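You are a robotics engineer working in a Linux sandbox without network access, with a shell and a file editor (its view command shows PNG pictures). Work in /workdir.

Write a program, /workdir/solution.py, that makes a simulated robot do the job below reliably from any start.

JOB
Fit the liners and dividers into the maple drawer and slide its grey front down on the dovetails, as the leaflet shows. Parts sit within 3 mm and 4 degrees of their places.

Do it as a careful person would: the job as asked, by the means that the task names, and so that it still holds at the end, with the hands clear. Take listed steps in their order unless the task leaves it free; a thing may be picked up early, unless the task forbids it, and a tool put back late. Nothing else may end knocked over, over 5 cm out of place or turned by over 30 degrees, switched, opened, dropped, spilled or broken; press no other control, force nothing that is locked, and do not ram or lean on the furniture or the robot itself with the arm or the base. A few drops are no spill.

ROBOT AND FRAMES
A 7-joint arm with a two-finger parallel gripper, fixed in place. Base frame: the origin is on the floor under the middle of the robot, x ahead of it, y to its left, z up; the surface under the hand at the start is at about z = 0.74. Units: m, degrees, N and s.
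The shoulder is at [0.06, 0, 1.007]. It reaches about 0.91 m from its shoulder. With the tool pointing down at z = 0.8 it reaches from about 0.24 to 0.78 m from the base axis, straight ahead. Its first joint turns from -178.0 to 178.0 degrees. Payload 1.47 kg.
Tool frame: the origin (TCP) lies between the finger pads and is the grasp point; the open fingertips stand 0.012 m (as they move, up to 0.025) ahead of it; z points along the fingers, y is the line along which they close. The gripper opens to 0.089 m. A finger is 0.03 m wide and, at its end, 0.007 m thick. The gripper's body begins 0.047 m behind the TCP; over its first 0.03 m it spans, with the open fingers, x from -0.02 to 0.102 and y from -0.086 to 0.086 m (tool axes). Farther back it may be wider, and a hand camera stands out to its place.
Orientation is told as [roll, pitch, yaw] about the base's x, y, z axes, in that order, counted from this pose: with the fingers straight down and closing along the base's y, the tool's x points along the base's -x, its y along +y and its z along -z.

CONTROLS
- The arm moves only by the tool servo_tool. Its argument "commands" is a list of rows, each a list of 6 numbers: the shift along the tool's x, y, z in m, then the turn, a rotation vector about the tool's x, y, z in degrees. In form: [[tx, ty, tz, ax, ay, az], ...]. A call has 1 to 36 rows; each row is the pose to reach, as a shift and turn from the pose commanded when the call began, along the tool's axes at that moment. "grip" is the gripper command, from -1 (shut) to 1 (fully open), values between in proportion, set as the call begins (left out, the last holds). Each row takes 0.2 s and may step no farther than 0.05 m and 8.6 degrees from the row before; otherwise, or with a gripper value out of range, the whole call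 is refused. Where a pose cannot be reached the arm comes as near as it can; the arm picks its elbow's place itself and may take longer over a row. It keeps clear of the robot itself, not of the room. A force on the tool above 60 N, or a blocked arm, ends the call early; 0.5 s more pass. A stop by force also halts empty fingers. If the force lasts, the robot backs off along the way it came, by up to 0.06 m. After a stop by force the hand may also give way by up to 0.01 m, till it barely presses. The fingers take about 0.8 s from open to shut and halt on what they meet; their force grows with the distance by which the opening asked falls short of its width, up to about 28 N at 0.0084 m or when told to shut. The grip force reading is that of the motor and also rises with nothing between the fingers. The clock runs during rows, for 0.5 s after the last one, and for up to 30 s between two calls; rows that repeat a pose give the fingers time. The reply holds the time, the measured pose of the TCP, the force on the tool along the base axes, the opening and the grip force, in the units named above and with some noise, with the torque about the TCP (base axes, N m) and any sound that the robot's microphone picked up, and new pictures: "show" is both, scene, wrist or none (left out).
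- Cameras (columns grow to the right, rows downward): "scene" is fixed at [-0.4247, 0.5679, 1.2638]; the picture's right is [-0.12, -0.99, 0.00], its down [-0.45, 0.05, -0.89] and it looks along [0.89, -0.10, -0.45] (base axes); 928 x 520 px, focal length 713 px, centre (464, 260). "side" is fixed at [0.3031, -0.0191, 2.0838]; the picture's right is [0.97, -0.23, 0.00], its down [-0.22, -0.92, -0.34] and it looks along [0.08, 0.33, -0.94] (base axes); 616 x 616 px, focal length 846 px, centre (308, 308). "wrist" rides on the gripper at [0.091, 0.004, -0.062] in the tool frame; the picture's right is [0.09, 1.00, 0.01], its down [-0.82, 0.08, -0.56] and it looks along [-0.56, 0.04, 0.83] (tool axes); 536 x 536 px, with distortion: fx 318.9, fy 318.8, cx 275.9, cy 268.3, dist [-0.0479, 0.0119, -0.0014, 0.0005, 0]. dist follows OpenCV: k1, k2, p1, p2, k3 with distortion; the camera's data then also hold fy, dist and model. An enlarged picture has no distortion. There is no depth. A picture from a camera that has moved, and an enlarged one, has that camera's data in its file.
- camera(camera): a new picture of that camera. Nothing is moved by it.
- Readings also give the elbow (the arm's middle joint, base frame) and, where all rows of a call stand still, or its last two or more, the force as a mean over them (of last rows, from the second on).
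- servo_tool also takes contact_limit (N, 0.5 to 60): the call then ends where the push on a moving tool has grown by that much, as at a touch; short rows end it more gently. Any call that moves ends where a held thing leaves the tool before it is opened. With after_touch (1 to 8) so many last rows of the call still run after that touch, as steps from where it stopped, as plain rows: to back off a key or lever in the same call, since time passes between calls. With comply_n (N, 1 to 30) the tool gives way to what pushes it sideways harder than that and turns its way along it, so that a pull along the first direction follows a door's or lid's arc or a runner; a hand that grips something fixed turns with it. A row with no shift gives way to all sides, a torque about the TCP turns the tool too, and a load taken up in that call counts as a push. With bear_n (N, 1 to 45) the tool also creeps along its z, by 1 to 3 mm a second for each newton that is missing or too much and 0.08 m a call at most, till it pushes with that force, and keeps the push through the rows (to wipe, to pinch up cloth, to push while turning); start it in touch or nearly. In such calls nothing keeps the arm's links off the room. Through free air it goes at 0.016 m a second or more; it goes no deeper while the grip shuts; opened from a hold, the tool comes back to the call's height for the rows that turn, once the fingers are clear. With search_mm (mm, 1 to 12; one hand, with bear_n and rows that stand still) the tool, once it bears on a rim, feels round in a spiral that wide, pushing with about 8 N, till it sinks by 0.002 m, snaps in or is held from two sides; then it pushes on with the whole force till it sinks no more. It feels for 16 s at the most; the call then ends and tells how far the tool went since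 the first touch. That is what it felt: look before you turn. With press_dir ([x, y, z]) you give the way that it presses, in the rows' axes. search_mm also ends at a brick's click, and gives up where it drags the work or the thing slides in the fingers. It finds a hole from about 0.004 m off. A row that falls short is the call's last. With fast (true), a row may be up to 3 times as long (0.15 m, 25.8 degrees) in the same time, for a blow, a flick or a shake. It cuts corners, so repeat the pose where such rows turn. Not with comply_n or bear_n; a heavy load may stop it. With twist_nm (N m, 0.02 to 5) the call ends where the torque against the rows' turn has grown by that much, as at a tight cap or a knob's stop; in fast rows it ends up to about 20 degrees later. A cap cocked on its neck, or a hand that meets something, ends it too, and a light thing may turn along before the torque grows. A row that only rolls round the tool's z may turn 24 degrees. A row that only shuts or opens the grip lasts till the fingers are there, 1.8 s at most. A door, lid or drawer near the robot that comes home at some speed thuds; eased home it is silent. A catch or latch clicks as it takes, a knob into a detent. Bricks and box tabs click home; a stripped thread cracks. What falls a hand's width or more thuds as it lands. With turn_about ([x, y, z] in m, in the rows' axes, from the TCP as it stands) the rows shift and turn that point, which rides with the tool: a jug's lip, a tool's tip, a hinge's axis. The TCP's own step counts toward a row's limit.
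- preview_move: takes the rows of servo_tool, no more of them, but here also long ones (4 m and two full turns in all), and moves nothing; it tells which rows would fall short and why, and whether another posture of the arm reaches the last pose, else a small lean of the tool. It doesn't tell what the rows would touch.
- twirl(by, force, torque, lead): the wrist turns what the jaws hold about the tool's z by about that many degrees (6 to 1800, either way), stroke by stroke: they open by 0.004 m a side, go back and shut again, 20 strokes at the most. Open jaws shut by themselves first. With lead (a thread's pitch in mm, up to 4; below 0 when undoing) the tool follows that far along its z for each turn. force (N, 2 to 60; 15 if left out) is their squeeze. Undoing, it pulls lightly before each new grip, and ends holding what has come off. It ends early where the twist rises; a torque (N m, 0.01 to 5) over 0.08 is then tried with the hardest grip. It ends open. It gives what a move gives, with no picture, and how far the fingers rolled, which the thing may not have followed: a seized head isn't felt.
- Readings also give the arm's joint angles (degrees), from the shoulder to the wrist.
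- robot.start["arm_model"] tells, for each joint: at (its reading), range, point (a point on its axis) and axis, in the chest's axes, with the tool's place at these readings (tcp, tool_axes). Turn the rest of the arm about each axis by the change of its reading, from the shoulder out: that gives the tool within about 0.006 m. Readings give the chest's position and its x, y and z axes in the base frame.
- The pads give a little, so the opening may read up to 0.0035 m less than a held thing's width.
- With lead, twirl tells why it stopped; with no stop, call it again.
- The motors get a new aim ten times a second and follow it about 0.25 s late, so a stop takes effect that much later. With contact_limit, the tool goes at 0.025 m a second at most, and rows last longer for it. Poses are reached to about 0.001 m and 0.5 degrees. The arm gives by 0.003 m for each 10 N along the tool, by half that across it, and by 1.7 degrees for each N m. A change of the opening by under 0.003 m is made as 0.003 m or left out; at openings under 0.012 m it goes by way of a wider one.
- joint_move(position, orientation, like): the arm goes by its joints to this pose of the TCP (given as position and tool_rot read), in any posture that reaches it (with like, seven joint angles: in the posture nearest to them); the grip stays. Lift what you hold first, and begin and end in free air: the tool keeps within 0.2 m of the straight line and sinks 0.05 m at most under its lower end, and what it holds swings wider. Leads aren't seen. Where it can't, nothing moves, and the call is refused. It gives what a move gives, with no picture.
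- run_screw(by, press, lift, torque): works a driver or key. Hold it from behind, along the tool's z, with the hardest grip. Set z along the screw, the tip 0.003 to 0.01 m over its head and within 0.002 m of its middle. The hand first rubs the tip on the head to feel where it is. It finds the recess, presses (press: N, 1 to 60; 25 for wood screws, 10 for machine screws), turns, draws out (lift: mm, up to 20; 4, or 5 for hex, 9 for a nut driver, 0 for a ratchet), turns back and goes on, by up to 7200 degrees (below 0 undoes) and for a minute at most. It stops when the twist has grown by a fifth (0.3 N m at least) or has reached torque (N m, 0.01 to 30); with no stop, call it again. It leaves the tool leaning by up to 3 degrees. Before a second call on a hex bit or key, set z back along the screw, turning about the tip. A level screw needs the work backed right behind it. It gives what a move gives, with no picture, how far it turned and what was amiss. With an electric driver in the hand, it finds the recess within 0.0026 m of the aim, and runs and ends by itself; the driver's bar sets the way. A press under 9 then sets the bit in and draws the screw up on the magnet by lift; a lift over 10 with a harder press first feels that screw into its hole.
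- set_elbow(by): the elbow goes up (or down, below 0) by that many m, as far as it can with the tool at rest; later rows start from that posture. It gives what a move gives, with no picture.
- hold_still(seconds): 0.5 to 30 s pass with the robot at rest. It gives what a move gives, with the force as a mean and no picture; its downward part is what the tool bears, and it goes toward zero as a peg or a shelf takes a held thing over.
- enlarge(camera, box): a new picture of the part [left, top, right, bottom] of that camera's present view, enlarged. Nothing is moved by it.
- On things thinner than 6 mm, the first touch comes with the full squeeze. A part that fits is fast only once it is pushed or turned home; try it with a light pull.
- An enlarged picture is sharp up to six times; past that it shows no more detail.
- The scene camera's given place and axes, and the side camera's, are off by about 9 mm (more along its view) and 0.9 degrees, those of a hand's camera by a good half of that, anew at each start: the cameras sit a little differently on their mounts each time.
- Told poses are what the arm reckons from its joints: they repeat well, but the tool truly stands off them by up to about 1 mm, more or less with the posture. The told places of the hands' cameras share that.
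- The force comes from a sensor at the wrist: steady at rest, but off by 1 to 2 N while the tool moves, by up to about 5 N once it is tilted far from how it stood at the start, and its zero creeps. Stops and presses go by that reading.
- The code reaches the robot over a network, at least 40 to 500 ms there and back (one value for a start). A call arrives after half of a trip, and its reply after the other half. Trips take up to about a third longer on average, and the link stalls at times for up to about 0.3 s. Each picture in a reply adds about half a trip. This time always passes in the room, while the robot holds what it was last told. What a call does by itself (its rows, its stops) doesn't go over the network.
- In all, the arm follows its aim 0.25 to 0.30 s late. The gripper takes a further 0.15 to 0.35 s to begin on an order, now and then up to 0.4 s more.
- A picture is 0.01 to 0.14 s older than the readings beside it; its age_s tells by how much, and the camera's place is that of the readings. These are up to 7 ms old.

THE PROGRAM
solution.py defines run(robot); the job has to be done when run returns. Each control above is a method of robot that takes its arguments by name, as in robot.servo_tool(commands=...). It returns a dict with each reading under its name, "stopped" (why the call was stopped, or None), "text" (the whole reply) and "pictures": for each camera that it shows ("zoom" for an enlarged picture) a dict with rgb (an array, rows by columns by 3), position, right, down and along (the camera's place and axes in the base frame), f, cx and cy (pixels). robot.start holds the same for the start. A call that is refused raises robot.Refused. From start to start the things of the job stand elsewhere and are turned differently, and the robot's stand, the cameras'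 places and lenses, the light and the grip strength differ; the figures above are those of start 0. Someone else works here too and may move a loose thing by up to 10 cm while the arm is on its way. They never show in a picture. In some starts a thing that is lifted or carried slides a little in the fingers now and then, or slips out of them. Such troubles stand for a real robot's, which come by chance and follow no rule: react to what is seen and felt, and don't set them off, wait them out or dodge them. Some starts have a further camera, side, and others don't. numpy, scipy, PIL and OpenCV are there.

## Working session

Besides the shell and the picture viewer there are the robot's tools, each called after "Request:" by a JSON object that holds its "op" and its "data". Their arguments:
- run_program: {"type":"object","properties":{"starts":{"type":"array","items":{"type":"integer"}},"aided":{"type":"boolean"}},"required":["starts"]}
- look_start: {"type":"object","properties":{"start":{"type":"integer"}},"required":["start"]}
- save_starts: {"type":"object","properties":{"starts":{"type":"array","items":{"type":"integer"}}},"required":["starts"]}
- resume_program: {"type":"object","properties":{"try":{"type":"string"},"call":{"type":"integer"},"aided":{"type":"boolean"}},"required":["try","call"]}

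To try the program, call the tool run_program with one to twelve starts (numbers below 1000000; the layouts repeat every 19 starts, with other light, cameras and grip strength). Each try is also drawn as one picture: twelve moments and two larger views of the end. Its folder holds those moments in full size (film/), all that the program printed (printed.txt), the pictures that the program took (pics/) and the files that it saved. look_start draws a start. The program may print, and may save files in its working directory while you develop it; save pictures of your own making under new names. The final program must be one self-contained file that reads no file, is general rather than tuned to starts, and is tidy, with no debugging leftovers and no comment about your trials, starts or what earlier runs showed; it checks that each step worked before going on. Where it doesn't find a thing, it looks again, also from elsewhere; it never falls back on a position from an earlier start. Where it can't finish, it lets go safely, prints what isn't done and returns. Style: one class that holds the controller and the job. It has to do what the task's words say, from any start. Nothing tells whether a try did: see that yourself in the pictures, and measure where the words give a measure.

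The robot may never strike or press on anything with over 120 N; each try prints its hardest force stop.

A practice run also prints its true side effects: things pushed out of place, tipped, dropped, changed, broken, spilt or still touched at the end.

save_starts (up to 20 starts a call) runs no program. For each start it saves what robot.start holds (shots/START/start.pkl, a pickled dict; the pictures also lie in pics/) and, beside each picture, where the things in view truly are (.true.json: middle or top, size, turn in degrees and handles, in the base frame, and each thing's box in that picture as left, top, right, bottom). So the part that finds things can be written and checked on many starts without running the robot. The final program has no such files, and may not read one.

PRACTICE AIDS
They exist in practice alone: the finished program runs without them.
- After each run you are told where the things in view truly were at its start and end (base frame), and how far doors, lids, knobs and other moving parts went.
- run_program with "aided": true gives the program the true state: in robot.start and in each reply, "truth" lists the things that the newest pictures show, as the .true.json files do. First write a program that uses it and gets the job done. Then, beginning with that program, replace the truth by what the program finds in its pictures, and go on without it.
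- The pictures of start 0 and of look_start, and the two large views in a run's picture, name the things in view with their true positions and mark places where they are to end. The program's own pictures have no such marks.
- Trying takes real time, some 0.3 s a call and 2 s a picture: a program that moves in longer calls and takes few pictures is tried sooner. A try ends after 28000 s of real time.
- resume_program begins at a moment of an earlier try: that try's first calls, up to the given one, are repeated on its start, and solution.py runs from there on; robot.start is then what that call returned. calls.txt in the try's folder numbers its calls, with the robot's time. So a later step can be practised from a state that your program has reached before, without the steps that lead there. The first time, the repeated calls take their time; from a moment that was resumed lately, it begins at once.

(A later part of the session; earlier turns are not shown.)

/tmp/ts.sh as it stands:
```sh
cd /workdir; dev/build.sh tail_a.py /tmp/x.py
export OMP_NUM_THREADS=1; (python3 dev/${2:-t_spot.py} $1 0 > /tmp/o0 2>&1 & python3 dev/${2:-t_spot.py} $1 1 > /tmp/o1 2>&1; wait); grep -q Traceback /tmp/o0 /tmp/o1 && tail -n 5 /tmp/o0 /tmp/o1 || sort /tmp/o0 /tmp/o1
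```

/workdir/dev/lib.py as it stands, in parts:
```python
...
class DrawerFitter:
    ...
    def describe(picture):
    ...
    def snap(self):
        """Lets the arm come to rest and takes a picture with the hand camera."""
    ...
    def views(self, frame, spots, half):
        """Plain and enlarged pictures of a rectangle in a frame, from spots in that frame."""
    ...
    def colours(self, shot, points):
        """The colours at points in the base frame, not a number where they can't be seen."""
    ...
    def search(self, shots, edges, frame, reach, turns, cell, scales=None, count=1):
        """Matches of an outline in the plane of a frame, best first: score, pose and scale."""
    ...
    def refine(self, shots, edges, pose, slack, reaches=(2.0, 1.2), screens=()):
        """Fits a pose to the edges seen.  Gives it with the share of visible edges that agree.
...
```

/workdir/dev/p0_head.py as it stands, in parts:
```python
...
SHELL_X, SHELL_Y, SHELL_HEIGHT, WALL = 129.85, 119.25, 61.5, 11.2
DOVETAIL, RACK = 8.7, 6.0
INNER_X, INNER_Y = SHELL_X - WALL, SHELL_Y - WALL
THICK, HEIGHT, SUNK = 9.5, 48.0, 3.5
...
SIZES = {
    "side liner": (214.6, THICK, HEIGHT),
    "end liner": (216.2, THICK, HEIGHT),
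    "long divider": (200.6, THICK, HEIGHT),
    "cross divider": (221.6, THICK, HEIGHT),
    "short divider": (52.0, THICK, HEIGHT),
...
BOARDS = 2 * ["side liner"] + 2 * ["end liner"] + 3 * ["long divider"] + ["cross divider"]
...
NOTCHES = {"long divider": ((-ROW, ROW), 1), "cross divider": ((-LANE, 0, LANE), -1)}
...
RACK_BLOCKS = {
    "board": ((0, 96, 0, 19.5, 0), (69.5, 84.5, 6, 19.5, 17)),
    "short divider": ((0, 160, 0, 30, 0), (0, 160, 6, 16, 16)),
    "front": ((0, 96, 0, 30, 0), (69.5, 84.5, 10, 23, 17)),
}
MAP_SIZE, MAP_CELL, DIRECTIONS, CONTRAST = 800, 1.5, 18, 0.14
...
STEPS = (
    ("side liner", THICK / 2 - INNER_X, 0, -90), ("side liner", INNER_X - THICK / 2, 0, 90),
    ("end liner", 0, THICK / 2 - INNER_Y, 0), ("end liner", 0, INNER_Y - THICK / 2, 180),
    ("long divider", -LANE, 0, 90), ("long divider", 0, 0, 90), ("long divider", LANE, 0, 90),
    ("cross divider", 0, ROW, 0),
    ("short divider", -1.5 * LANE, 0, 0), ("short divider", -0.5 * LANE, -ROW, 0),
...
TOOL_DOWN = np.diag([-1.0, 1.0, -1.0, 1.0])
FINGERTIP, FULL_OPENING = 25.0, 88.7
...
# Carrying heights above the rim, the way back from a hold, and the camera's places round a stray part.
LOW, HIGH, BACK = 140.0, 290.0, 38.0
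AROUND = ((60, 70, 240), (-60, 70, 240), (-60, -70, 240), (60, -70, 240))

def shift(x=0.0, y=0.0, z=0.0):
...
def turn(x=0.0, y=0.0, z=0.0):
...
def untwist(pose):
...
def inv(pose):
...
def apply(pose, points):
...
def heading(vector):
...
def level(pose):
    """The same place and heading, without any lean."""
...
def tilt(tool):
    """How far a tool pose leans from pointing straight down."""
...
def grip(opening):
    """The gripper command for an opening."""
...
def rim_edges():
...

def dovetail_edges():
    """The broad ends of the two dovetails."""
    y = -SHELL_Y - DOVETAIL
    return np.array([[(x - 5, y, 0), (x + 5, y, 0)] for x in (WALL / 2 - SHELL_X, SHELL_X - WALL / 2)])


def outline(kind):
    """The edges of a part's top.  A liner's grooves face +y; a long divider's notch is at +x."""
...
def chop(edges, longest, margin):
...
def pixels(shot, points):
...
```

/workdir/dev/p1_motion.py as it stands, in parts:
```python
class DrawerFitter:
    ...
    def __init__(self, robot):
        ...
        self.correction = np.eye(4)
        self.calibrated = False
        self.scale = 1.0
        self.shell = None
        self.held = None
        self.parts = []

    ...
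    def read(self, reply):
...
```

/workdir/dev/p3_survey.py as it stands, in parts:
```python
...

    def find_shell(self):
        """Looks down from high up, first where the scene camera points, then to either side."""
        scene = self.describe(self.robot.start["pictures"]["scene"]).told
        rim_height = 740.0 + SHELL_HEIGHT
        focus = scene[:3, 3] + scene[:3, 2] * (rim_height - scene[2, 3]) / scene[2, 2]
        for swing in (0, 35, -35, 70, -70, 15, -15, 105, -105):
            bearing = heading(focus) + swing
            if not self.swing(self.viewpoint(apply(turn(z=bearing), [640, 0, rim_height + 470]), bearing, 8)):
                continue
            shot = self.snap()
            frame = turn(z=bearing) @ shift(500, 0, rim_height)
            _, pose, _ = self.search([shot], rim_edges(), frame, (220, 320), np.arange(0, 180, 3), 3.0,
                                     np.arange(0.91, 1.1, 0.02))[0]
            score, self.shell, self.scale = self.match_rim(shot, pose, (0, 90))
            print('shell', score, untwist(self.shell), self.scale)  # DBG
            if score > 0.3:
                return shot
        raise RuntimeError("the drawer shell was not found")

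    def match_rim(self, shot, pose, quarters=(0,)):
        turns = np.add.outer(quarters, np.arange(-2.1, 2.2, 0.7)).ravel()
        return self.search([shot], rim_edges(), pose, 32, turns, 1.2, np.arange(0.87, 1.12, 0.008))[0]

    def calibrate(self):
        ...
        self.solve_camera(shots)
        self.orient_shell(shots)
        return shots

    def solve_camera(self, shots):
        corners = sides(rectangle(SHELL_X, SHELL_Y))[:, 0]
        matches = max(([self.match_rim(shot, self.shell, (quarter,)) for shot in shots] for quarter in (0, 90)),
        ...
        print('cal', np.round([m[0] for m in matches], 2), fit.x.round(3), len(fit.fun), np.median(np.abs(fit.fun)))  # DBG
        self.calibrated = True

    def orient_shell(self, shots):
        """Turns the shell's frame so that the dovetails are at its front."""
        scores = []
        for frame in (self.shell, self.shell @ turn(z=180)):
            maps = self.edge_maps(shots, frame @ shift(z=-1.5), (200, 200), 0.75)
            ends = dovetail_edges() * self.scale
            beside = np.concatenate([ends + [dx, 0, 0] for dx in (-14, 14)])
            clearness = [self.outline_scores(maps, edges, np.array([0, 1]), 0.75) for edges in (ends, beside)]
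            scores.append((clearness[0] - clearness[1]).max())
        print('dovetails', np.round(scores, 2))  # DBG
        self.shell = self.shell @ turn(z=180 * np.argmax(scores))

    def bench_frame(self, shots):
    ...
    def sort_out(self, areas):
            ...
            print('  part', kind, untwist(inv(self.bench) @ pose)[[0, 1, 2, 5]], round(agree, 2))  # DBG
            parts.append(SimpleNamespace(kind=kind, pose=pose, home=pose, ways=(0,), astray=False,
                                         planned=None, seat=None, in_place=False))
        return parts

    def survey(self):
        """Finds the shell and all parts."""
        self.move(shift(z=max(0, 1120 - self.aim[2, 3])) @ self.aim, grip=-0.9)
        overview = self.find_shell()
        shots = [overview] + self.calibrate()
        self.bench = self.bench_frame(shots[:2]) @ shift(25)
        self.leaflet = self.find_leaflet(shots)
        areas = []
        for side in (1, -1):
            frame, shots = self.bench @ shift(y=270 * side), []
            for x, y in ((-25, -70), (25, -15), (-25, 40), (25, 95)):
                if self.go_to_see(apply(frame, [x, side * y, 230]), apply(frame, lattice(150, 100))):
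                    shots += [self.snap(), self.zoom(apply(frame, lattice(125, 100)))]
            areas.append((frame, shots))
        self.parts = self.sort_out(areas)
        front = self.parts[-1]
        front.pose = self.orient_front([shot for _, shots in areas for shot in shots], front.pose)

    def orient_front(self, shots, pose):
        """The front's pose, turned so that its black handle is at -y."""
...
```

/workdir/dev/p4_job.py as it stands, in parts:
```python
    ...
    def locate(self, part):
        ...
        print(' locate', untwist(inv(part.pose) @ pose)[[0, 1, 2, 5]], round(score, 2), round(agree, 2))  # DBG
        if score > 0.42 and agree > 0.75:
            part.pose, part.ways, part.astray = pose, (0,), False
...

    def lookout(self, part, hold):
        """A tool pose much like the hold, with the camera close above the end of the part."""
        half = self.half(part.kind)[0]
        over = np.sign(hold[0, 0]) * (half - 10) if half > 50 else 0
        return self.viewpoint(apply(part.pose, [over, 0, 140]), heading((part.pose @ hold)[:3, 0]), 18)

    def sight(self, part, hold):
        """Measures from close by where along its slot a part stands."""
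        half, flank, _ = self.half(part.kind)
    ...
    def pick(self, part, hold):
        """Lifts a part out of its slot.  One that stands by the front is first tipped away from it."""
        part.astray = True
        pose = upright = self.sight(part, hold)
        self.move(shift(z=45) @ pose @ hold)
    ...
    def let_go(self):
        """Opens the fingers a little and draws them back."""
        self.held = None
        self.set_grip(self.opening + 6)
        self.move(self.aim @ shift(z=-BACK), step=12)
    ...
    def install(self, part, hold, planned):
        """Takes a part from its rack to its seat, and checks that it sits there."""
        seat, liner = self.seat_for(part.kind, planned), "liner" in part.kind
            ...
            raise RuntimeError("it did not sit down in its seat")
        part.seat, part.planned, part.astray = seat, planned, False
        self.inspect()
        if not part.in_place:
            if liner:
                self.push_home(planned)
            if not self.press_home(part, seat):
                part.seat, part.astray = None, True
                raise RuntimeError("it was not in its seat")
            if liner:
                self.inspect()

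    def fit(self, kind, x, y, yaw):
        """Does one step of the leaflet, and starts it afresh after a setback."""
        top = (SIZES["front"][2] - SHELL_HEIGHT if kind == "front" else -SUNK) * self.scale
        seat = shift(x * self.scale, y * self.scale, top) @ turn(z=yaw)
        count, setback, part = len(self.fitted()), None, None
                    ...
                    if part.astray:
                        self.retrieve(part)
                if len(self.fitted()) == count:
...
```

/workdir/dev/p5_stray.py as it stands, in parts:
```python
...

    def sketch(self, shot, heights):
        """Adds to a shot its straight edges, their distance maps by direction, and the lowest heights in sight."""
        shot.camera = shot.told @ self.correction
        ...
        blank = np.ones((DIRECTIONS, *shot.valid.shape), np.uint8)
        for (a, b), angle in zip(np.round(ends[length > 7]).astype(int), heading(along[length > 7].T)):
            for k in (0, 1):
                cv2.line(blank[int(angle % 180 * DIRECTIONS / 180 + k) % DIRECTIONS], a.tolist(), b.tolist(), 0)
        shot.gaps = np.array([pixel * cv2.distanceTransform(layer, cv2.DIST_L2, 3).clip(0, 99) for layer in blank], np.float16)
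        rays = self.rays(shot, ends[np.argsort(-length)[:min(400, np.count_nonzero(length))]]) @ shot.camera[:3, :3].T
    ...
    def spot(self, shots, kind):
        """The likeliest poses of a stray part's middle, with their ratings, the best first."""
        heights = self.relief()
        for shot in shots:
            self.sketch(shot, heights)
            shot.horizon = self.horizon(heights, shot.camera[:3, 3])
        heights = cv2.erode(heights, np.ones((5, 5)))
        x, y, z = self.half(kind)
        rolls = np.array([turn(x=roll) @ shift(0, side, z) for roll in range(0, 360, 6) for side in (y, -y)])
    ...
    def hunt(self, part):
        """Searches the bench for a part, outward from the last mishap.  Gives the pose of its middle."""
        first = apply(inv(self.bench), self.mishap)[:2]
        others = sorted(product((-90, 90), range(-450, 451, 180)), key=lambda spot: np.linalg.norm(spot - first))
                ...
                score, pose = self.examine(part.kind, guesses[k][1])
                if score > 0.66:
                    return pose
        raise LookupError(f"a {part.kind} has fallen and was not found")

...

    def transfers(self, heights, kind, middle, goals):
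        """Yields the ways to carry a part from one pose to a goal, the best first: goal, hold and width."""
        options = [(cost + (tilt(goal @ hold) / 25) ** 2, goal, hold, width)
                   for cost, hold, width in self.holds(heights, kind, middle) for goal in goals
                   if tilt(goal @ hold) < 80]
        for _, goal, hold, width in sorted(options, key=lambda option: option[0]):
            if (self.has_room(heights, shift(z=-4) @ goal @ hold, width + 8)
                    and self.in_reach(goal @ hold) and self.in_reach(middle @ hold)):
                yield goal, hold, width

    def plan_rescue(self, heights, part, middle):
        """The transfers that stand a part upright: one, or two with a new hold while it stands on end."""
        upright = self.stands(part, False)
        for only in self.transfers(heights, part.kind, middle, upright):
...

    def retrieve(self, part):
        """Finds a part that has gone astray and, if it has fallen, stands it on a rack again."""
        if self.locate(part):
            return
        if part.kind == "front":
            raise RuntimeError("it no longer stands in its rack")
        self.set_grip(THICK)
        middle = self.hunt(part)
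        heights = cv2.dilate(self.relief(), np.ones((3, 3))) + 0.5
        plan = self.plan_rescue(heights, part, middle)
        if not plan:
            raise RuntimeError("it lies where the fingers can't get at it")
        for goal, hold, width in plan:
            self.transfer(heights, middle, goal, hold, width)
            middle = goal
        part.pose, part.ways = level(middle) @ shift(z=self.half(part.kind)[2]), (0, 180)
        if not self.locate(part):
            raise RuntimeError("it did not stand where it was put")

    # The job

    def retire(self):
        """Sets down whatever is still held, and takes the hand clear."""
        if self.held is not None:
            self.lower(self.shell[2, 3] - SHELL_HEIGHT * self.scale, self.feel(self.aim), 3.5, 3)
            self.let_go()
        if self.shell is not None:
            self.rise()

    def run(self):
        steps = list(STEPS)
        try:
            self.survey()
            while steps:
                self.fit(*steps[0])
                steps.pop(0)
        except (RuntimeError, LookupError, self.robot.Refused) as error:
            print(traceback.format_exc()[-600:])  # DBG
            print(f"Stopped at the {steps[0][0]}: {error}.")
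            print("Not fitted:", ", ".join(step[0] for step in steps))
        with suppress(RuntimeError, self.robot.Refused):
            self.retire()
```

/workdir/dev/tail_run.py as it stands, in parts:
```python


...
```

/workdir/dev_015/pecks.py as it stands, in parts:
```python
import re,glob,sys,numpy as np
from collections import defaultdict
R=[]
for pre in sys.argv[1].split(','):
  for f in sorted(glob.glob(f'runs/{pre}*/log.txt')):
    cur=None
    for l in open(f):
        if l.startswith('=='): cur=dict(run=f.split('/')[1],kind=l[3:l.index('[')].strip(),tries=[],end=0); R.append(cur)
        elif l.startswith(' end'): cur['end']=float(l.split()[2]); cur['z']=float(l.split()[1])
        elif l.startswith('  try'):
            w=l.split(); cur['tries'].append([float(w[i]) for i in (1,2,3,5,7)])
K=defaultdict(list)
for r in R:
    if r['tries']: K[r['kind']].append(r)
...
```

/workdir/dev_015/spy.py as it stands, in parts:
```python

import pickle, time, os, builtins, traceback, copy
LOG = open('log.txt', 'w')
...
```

```bash
cd /workdir && cp -r dev dev_016 && cd dev && python3 - <<'EOF'
import re
def sub(f, a, b):
    s = open(f).read()
    assert s.count(a) == 1, (f, a[:60], s.count(a))
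    open(f, 'w').write(s.replace(a, b))
def method(f, name, new):
    s = open(f).read()
    m = re.search(r'^    def ' + name + r'\(.*?(?=^    def |^    @|^    # |\Z)', s, re.S | re.M)
    open(f, 'w').write(s[:m.start()] + (new.strip('\n') + '\n\n' if new else '') + s[m.end():])
import inspect
open('ed.py', 'w').write('''import re
def sub(f, a, b):
    s = open(f).read()
    assert s.count(a) == 1, (f, a[:60], s.count(a))
    open(f, 'w').write(s.replace(a, b))
def method(f, name, new):
    s = open(f).read()
    m = re.search(r'^    def ' + name + r'\\(.*?(?=^    def |^    @|^    # |\\Z)', s, re.S | re.M)
    open(f, 'w').write(s[:m.start()] + (new.strip('\\n') + '\\n\\n' if new else '') + s[m.end():])
''')

sub('p0_head.py', 'DOVETAIL, RACK = 8.7, 6.0\n', 'RACK, POST = 6.0, 17.0\n')
sub('p0_head.py', '''def dovetail_edges():
    """The broad ends of the two dovetails."""
    y = -SHELL_Y - DOVETAIL
    return np.array([[(x - 5, y, 0), (x + 5, y, 0)] for x in (WALL / 2 - SHELL_X, SHELL_X - WALL / 2)])


''', '')
sub('p0_head.py', '(69.5, 84.5, 6, 19.5, 17)', '(69.5, 84.5, 6, 19.5, POST)')
sub('p0_head.py', '(69.5, 84.5, 10, 23, 17)', '(69.5, 84.5, 10, 23, POST)')
sub('p0_head.py', '''        self.shell = None
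        self.held = None
''', '''        self.shell = self.bench = self.leaflet = None
        self.held = self.width = self.last_seen = None
''')
sub('p1_motion.py', '''            self.held = None
''', '''            self.held, self.last_seen = None, self.tool
''')
method('p3_survey.py', 'find_shell', '''
    def find_shell(self):
        """Looks down from high up, first where the scene camera points, then to either side.  Gives the shots."""
        scene = self.describe(self.robot.start["pictures"]["scene"]).told
        rim_height = 740.0 + SHELL_HEIGHT
        focus = scene[:3, 3] + scene[:3, 2] * (rim_height - scene[2, 3]) / scene[2, 2]
        for swing in (0, 35, -35, 70, -70, 15, -15, 105, -105):
            bearing = heading(focus) + swing
            if not self.swing(self.viewpoint(apply(turn(z=bearing), [640, 0, rim_height + 470]), bearing, 8)):
                continue
            shot = self.snap()
            frame = turn(z=bearing) @ shift(500, 0, rim_height)
            _, pose, _ = self.search([shot], rim_edges(), frame, (220, 320), np.arange(0, 180, 3), 3.0,
                                     np.arange(0.91, 1.1, 0.02))[0]
            score, self.shell, self.scale = self.match_rim(shot, pose, (0, 90))
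            print('shell', score, untwist(self.shell), self.scale)  # DBG
            if score > 0.3:
                shots = self.circle_shell()
                if len(shots) > 3 and self.calibrate(shots):
                    return [shot] + shots
        raise LookupError("the drawer shell was not found")
''')
method('p3_survey.py', 'calibrate', '''
    def circle_shell(self):
        """Pictures of the rim from all round."""
        centre, shots = self.shell[:3, 3], []
        for side, out, across, height, lean in CIRCLE:
            bearing = heading(centre) + side
            pose = self.viewpoint(centre + apply(turn(z=bearing), [out, across, height]), bearing, lean)
            if self.swing(pose):
                shots.append(self.snap())
        return shots
''')
sub('p0_head.py', 'AROUND = (', '''CIRCLE = ((0, 90, 0, 440, 5), (125, 90, 0, 290, 0), (85, 10, 0, 290, 30), (45, 95, 20, 270, 0),
          (0, 60, 0, 210, 12), (-45, 95, -20, 270, 0), (-85, 10, 0, 290, 30), (-125, 90, 0, 290, 0))
AROUND = (''')
sub('p3_survey.py', '''    def solve_camera(self, shots):
''', '''    def calibrate(self, shots):
        """Fits the camera's true seat, the shell's pose and the scale to the rim.  Tells whether they fit."""
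''')
sub('p3_survey.py', '''        self.calibrated = True
''', '''        agree = self.refine(shots, rim_edges(), self.shell, (1, 1, 0, 0, 0, 0.5))[1]
        print('agree', agree)  # DBG
        self.calibrated = agree > 0.7
        if not self.calibrated:
            self.correction = np.eye(4)
        return self.calibrated
''')
method('p3_survey.py', 'orient_shell', '''
    def orient_shell(self, shots):
        """The shell's pose, turned so that the dovetails with their shaded inner flanks are at its front."""
        points = self.scale * np.array([[[(side * (SHELL_X - WALL / 2 - inward), -SHELL_Y - out, -1.5)
                                          for out in (2, 3, 4)] for inward in (0, 6.3)] for side in (1, -1)])

        def shade(frame):
            light = np.log([self.colours(shot, apply(frame, points)).mean(axis=(2, 3)) + 20 for shot in shots])
            print('dovetails', np.nanmedian(light[..., 0] - light[..., 1]))  # DBG
            return np.nanmedian(np.append(light[..., 0] - light[..., 1], 0))
        return max((self.shell, self.shell @ turn(z=180)), key=shade)
''')
sub('p3_survey.py', '''ways=(0,), astray=False,
                                         planned=None, seat=None, in_place=False))''', '''ways=(0,), astray=agree < 0.8,
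                                         step=None, planned=None, seat=None, in_place=False))''')
method('p3_survey.py', 'survey', '''
    def survey(self):
        """Finds the shell and all parts.  If a part is in doubt, the racks are viewed from other places, too."""
        self.move(shift(z=max(0, 1120 - self.aim[2, 3])) @ self.aim, grip=-0.9)
        shots = self.find_shell()
        self.shell = self.orient_shell(shots[1:])
        self.bench = self.last_seen = self.bench_frame(shots[:2]) @ shift(25)
        self.leaflet = self.find_leaflet(shots)
        areas = [(self.bench @ shift(y=270 * side), []) for side in (1, -1)]
        for x, height in ((25, 230), (-50, 280)):
            for (frame, shots), side in zip(areas, (1, -1)):
                spots = np.array([(-x, -70, height), (x, -15, height), (-x, 40, height), (x, 95, height)])
                shots += self.views(frame, spots * (1, side, 1), (130, 100))
            self.parts = self.sort_out(areas)
            if not any(part.astray for part in self.parts):
                break
        front = self.parts[-1]
        front.pose = self.orient_front([shot for _, shots in areas for shot in shots], front.pose)
''')

sub('p4_job.py', 'if score > 0.42 and agree > 0.75:', 'if score + agree > 1.3:')
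method('p4_job.py', 'lookout', '''
    def lookout(self, part, hold):
        """A tool pose much like the hold, with the camera close above the end of the part."""
        half = self.half(part.kind)[0]
        place = apply(part.pose, [np.sign(hold[0, 0]) * (half - 10) if half > 50 else 0, 0, 140])
        poses = [self.viewpoint(place, heading((part.pose @ hold)[:3, 0]), lean) for lean in (18, 12, 6)]
        return min(poses, key=lambda pose: self.posture(pose)[1] - tilt(pose))
''')
sub('p4_job.py', '''        part.astray = True
        pose = upright''', '''        part.astray, self.last_seen = True, part.pose
        pose = upright''')
sub('p4_job.py', '''        self.held = None
        self.set_grip(self.opening + 6)''', '''        self.held, self.last_seen = None, self.tool
        self.set_grip(self.opening + 6)''')
sub('p4_job.py', '''        part.seat, part.planned, part.astray = seat, planned, False
        self.inspect()
        if not part.in_place:
            if liner:
                self.push_home(planned)
            if not self.press_home(part, seat):
                part.seat, part.astray = None, True
                raise RuntimeError("it was not in its seat")
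            if liner:
                self.inspect()
''', '''        part.seat, part.planned, part.astray = seat, planned, False

    def confirm(self, parts):
        """Checks that these parts sit in their places: by sight, and where that leaves doubt, by touch."""
        self.inspect()
        for part in [part for part in parts if not part.in_place]:
            liner = "liner" in part.kind
            if liner:
                self.push_home(part.planned)
            if not self.press_home(part, part.planned):
                part.seat, part.astray, self.last_seen = None, True, self.tool
                raise RuntimeError(f"a {part.kind} was not in its seat")
            if liner:
                self.inspect()
''')
sub('p4_job.py', '"""Takes a part from its rack to its seat, and checks that it sits there."""', '"""Takes a part from its rack to its seat."""')
method('p4_job.py', 'fit', '')

sub('p5_stray.py', '''    def sketch(self, shot, heights):
        """Adds to a shot its straight edges, their distance maps by direction, and the lowest heights in sight."""''', '''    def sketch(self, shot, known):
        """Adds to a shot its straight edges and, less the known ones, their distance maps by direction."""''')
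sub('p5_stray.py', '''        for (a, b), angle in zip(np.round(ends[length > 7]).astype(int), heading(along[length > 7].T)):
            for k in (0, 1):
                cv2.line(blank[int(angle % 180 * DIRECTIONS / 180 + k) % DIRECTIONS], a.tolist(), b.tolist(), 0)
''', '''        for lines, ink, width in ((ends[length > 7], 0, 1), (pixels(shot, apply(inv(shot.camera), known)), 1, 3)):
            for (a, b), k in product(lines, (0, 1)):
                layer = blank[int(heading(b - a) % 180 * DIRECTIONS / 180 + k) % DIRECTIONS]
                cv2.line(layer, *np.round([a, b]).astype(int).tolist(), ink, width)
''')
sub('p5_stray.py', '''        heights = self.relief()
        for shot in shots:
            self.sketch(shot, heights)
''', '''        heights = self.relief()
        known = [(self.shell, rim_edges())] + [(self.place(part), outline(part.kind))
                                               for part in self.parts if not part.astray]
        for shot in shots:
            self.sketch(shot, np.concatenate([apply(pose, edges * self.scale) for pose, edges in known]))
''')
sub('p5_stray.py', 'first = apply(inv(self.bench), self.mishap)[:2]', 'first = (inv(self.bench) @ self.last_seen)[:2, 3]')
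sub('p5_stray.py', '''                if score > 0.66:
                    return pose''', '''                if score > 0.66:
                    self.last_seen = pose
                    return pose''')
method('p5_stray.py', 'stands', '''
    def stands(self, part):
        """Poses of a part's middle on the racks: upright ones, ones on its end, and flat ones."""
        x, y, z = self.half(part.kind)
        short = part.kind == "short divider"
        posts, post_height = ((0,), 0) if short else ((-62, 62), POST)
        upright = [shift(z=z) @ turn(x=tip) for tip in ((0,) if part.kind in NOTCHES else (0, 180))]
        on_end = [shift(post * self.scale, 0, x) @ turn(y=tip) for post in posts for tip in (90, -90)]
        flat = [shift(z=y + post_height * self.scale) @ turn(x=tip) for tip in (90, -90)]
        floors = [slot @ turn(z=way) for slot in self.free_slots(part)[:4]
                  for way in range(0, 360, 45 if short else 180)]
        return [[floor @ pose for floor in floors for pose in poses] for poses in (upright, on_end, flat)]
''')
method('p5_stray.py', 'transfers', '''
    def transfers(self, heights, kind, middle, goals):
        """Yields the goals to which a part can be carried, the easiest first, each with a hold and its width."""
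        options = [(cost + (tilt(goal @ hold) / 25) ** 2, k, hold, width)
                   for cost, hold, width in self.holds(heights, kind, middle) for k, goal in enumerate(goals)
                   if tilt(goal @ hold) < 80]
        served = set()
        for _, k, hold, width in sorted(options, key=lambda option: option[0]):
            if (k not in served and self.has_room(heights, shift(z=-4) @ goals[k] @ hold, width + 8)
                    and self.in_reach(goals[k] @ hold) and self.in_reach(middle @ hold)):
                served.add(k)
                yield goals[k], hold, width
''')
method('p5_stray.py', 'plan_rescue', '''
    def plans(self, heights, kind, middle, stages):
        """Yields lists of transfers that take a part to a goal of each stage in turn."""
        for first in islice(self.transfers(heights, kind, middle, stages[0]), 12):
            for rest in self.plans(heights, kind, first[0], stages[1:]) if stages[1:] else [[]]:
                yield [first] + rest

    def plan_rescue(self, heights, part, middle):
        """The fewest transfers that stand a part upright, if there are any."""
        upright, on_end, flat = self.stands(part)
        routes = [upright], [on_end, upright], [flat, upright], [flat, on_end, upright]
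        return next((plan for stages in routes for plan in self.plans(heights, part.kind, middle, stages)), None)

    def nudge(self, heights, kind, middle, attempt):
        """Presses the shut fingers on a part that they can't get round, and draws it toward open ground."""
        wood = apply(middle, list(product(*(np.linspace(-h, h, int(h)) for h in self.half(kind)))))
        slopes = cv2.GaussianBlur(heights, (0, 0), 20 / MAP_CELL)
        ways = sorted((turn(z=way) for way in range(0, 360, 30)),
                      key=lambda way: -self.above(slopes, wood + NUDGE * way[:3, 0]).mean())
        for way, out, roll in product(ways[attempt:], range(0, 36, 2), (0, 180, 90, 270)):
            tool = shift(*middle[:3, 3]) @ way @ shift(out) @ turn(z=roll) @ TOOL_DOWN
            x, y, z = apply(inv(tool), wood).T
            under, draw = z[(np.abs(x) < 11) & (np.abs(y) < 3)], shift(*(NUDGE * way[:3, 0]))
            tool = tool @ shift(z=under.min(initial=99) + 2 - FINGERTIP)
            if all(self.has_room(heights, pose, 0) and self.in_reach(pose) for pose in (tool, draw @ tool)):
                break
        else:
            raise RuntimeError(f"a {kind} lies where the fingers can't get at it")
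        print(' nudge', round(heading((inv(self.bench) @ way)[:3, 0])), out, roll, 'call', self.robot.n)  # DBG
        self.travel(shift(z=40) @ tool, HIGH, grip=-0.97)
        if self.lower(tool[2, 3] - 5, self.poise(self.aim), 2, 1.5):
            self.move(draw @ self.aim, step=3, rest=0, bear_n=4, contact_limit=10)
            self.aim = self.tool
        self.move(shift(z=50) @ self.aim)
''')
method('p5_stray.py', 'retrieve', '''
    def retrieve(self, part):
        """Finds a part that has gone astray and, if it has fallen, stands it on a rack again."""
        if self.locate(part):
            return
        if part.kind == "front":
            raise RuntimeError("the front does not stand in its rack")
        self.set_grip(THICK)
        heights = cv2.dilate(self.relief(), np.ones((3, 3))) + 0.5
        for attempt in range(4):
            middle = self.hunt(part)
            plan = self.plan_rescue(heights, part, middle)
            if plan:
                break
            self.nudge(heights, part.kind, middle, attempt)
        else:
            raise RuntimeError(f"a {part.kind} lies where the fingers can't get round it")
        for goal, hold, width in plan:
            self.transfer(heights, middle, goal, hold, width)
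            middle = goal
        part.pose, part.ways = level(middle) @ shift(z=self.half(part.kind)[2]), (0, 180)
        if not self.locate(part):
            raise RuntimeError("it did not stand where it was put")
''')
sub('p0_head.py', 'LOW, HIGH, BACK = 140.0, 290.0, 38.0', 'LOW, HIGH, BACK, NUDGE = 140.0, 290.0, 38.0, 25.0')
s = open('p5_stray.py').read(); open('p5_stray.py', 'w').write(s[:s.index('    # The job')])
open('p6_run.py', 'w').write('''    # The job

    def planned_seat(self, step):
        """The pose in the shell's frame that a step of the leaflet gives its part."""
        kind, x, y, yaw = step
        top = SIZES["front"][2] - SHELL_HEIGHT if kind == "front" else -SUNK
        return shift(*(self.scale * np.array([x, y, top]))) @ turn(z=yaw)

    def steps_left(self):
        return [step for step in STEPS if all(part.step != step for part in self.fitted())]

    def clearance(self, pose, edges):
        """How far an outline at this pose stays from the boards' racks and from the leaflet."""
        points = apply(pose, chop(edges, 5, 0)[:, 0] * self.scale)
        plate = self.scale * np.array(RACK_BLOCKS["board"][0])[[1, 3]]
        gaps = [(np.abs(apply(inv(self.slot(part)), points)[:, :2]) - plate).max(axis=1).min()
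                for part in self.parts if part.kind in BOARDS]
        return min(*gaps, 4 - apply(inv(self.leaflet), points)[:, 0].max())

    def make_room(self):
        """Slides the empty shell a little, by one of its walls, if the front would come down on a rack."""
        front = self.planned_seat(STEPS[-1])
        print('room', self.clearance(self.shell @ front, outline("front")))  # DBG
        if self.clearance(self.shell @ front, outline("front")) > 4:
            return

        def merit(offset):
            shell = self.shell @ offset
            gap = min(self.clearance(shell @ front, outline("front")), self.clearance(shell, rim_edges()) + 3, 8)
            return 5 * gap - np.linalg.norm(untwist(offset) * (1, 1, 1, 3, 3, 3))

        offset = max((shift(x, y) @ turn(z=yaw / 2) for x, y, yaw in product(range(-20, 21, 4), repeat=3)), key=merit)
        heights = cv2.dilate(self.relief(), np.ones((3, 3)))
        holds = [turn(z=side) @ shift(0, (wall - WALL / 2) * self.scale) @ turn(z=way) @ TOOL_DOWN
                 for side, wall in zip(range(0, 360, 90), 2 * (SHELL_Y, SHELL_X)) for way in (0, 180)]
        tool = min((self.shell @ hold for hold in holds),
                   key=lambda pose: self.posture(pose)[1] + 1000 * (not self.has_room(heights, pose, WALL + 10)))
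        self.travel(shift(z=45) @ tool, grip=grip(WALL + 10))
        self.lower(tool[2, 3], self.poise(self.aim), 2, 3)
        self.clasp(self.shell, WALL * self.scale)
        self.shell = self.shell @ offset
        self.move(self.shell @ inv(self.held), step=1, rest=0, contact_limit=12)
        print(' slid', untwist(offset), self.reply['stopped'], self.wrench)  # DBG
        self.let_go()
        self.watch_shell()

    def assemble(self):
        """Works through the leaflet.  After a setback, it puts things in order and starts the step afresh."""
        setbacks, part = 0, None
        while steps := self.steps_left():
            try:
                if self.held is not None:
                    self.put_back(part)
                if setbacks:
                    self.inspect()
                for part in self.parts:
                    if part.astray:
                        self.retrieve(part)
                if not self.fitted():
                    self.make_room()
                part, hold, planned = self.choose(steps[0][0], self.planned_seat(steps[0]))
                part.step = steps[0]
                self.install(part, hold, planned)
                self.confirm([part] if steps[1:] else self.parts)
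                setbacks = 0
            except RuntimeError:
                print(' SETBACK', sys.exc_info()[1], apply(inv(self.bench), self.tool[:3, 3]), self.reply['time'], 'call', self.robot.n)  # DBG
                setbacks += 1
                if setbacks == 8:
                    raise

    def retire(self):
        """Sets down whatever is still held, and takes the hand clear."""
        if self.held is not None:
            self.lower(self.shell[2, 3] - SHELL_HEIGHT * self.scale, self.feel(self.aim), 3.5, 3)
            self.let_go()
        if self.shell is not None:
            self.rise()

    def run(self):
        try:
            self.survey()
            self.assemble()
        except (RuntimeError, LookupError, self.robot.Refused) as error:
            print(traceback.format_exc()[-600:])  # DBG
            print(f"Stopped: {error}.")
            print("Not fitted:", ", ".join(step[0] for step in self.steps_left()))
        with suppress(RuntimeError, self.robot.Refused):
            self.retire()
''')
sub('spy.py', 'import pickle,', 'import sys, pickle,')
EOF
sed -i 's/tail_a.py/tail_run.py/' /tmp/ts.sh; cat t_spot.py; bash /tmp/ts.sh near
```

```text
import sys; sys.path.insert(0,'/workdir/dev')
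from off import *
for f in FALLS[int(sys.argv[2])::2]:
    j,p,D=fall(f); t=D['truth']; c=np.array(t['centre'])*1000; t0=time.time()
    S={'far':D['far'],'near':D['near'][1::2],'wide':D['near'][::2]}[sys.argv[1]]
    G=j.spot(S,p.kind)
    err=[np.linalg.norm(g[1][:3,3]-c) for g in G]
    good=[(round(g[0],2),round(e,1),round(np.degrees(np.arccos(abs(g[1][2,2]))))) for g,e in zip(G,err) if e<6]; bad=[(round(g[0],2),round(e)) for g,e in zip(G,err) if e>=6]
    print(f,p.kind[:5],len(D['gone']),'tilt',t['tilt'],'OK ' if err[0]<6 else 'BAD','good',*np.ravel(good[:1]),len(good),'bad',*np.ravel(bad[:1]),'%.1fs'%(time.time()-t0),flush=True)
013_21_0 short 0 tilt 0 OK  good 0.72 2.3 0.0 12 bad 0.47 16.0 4.3s
013_24_0 long  0 tilt 25 OK  good 0.92 1.4 25.0 13 bad 0.48 54.0 7.8s
014_19_0 long  0 tilt 90 OK  good 0.77 1.9 90.0 13 bad 0.63 48.0 8.4s
014_19_1 cross 1 tilt 55 OK  good 0.75 1.4 54.0 15 bad 0.54 159.0 8.5s
014_19_2 short 2 tilt 90 OK  good 0.78 3.4 88.0 18 bad 0.58 8.0 4.8s
014_22_0 long  0 tilt 3 OK  good 0.76 0.8 3.0 8 bad 0.57 31.0 7.8s
014_22_1 cross 1 tilt 49 OK  good 0.87 0.5 48.0 20 bad 0.55 8.0 8.2s
014_22_2 short 2 tilt 90 OK  good 0.88 0.7 90.0 13 bad 0.41 26.0 3.8s
014_25_0 short 0 tilt 90 OK  good 0.82 1.3 90.0 13 bad 0.45 60.0 4.5s
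014_26_0 side  0 tilt 139 OK  good 0.82 0.8 41.0 12 bad 0.52 103.0 8.4s
014_27_0 long  0 tilt 90 OK  good 0.81 1.6 89.0 14 bad 0.54 85.0 8.3s
014_27_1 cross 1 tilt 78 OK  good 0.73 1.5 77.0 14 bad 0.5 55.0 8.7s
014_27_2 short 2 tilt 0 OK  good 0.79 2.1 1.0 12 bad 0.6 8.0 4.4s
014_28_0 cross 0 tilt 4 OK  good 0.75 2.4 4.0 9 bad 0.59 29.0 7.8s
014_28_1 short 1 tilt 90 OK  good 0.79 4.3 88.0 12 bad 0.4 28.0 2.9s
014_30_0 long  0 tilt 90 OK  good 0.71 1.1 79.0 8 bad 0.52 43.0 7.6s
014_30_1 cross 1 tilt 80 OK  good 0.73 1.6 79.0 10 bad 0.48 46.0 8.5s
014_30_2 short 2 tilt 66 OK  good 0.91 0.8 66.0 21 bad 0.5 55.0 4.3s
014_35_0 long  0 tilt 0 OK  good 0.82 1.3 1.0 18 bad 0.46 7.0 8.2s
014_35_1 cross 1 tilt 0 OK  good 0.77 2.1 1.0 14 bad 0.51 9.0 8.6s
014_35_2 short 2 tilt 82 OK  good 0.89 1.9 82.0 19 bad 0.54 46.0 4.5s
014_36_0 long  0 tilt 100 OK  good 0.88 0.7 80.0 11 bad 0.58 126.0 7.7s
014_36_1 cross 1 tilt 90 OK  good 0.81 1.5 88.0 12 bad 0.46 179.0 8.1s
014_36_2 short 2 tilt 91 BAD good 0 bad 0.39 56.0 4.2s
014_37_0 side  0 tilt 0 OK  good 0.69 1.7 1.0 11 bad 0.41 45.0 8.2s
014_8_0 short 0 tilt 90 OK  good 0.89 1.6 90.0 14 bad 0.49 9.0 4.3s
014_9_0 short 0 tilt 0 BAD good 0 bad 0.73 27.0 4.4sTraceback (most recent call last):
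  File "<stdin>", line 32, in <module>
  File "<stdin>", line 4, in sub
AssertionError: ('p0_head.py', '        self.shell = None\n        self.held = None\n', 0)
```

```bash
cd /workdir/dev && ls -t /tmp/bash_jobs.$UID | head -3; ls /tmp/bash_jobs.$UID/$(ls -t /tmp/bash_jobs.$UID | sed -n 2p); cat ed.py; grep -n "self.shell = None" p*.py; diff <(cat ../dev_016/p0_head.py) p0_head.py
```

```text
1aa1646e0b80
1aa1646e0b80
import re
def sub(f, a, b):
    s = open(f).read()
    assert s.count(a) == 1, (f, a[:60], s.count(a))
    open(f, 'w').write(s.replace(a, b))
def method(f, name, new):
    s = open(f).read()
    m = re.search(r'^    def ' + name + r'\(.*?(?=^    def |^    @|^    # |\Z)', s, re.S | re.M)
    open(f, 'w').write(s[:m.start()] + (new.strip('\n') + '\n\n' if new else '') + s[m.end():])
p1_motion.py:18:        self.shell = None
21c21
< DOVETAIL, RACK = 8.7, 6.0
---
> RACK, POST = 6.0, 17.0
43c43
<     "board": ((0, 96, 0, 19.5, 0), (69.5, 84.5, 6, 19.5, 17)),
---
>     "board": ((0, 96, 0, 19.5, 0), (69.5, 84.5, 6, 19.5, POST)),
45c45
<     "front": ((0, 96, 0, 30, 0), (69.5, 84.5, 10, 23, 17)),
---
>     "front": ((0, 96, 0, 30, 0), (69.5, 84.5, 10, 23, POST)),
148,153d147
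< 
< 
< def dovetail_edges():
<     """The broad ends of the two dovetails."""
<     y = -SHELL_Y - DOVETAIL
<     return np.array([[(x - 5, y, 0), (x + 5, y, 0)] for x in (WALL / 2 - SHELL_X, SHELL_X - WALL / 2)])
```

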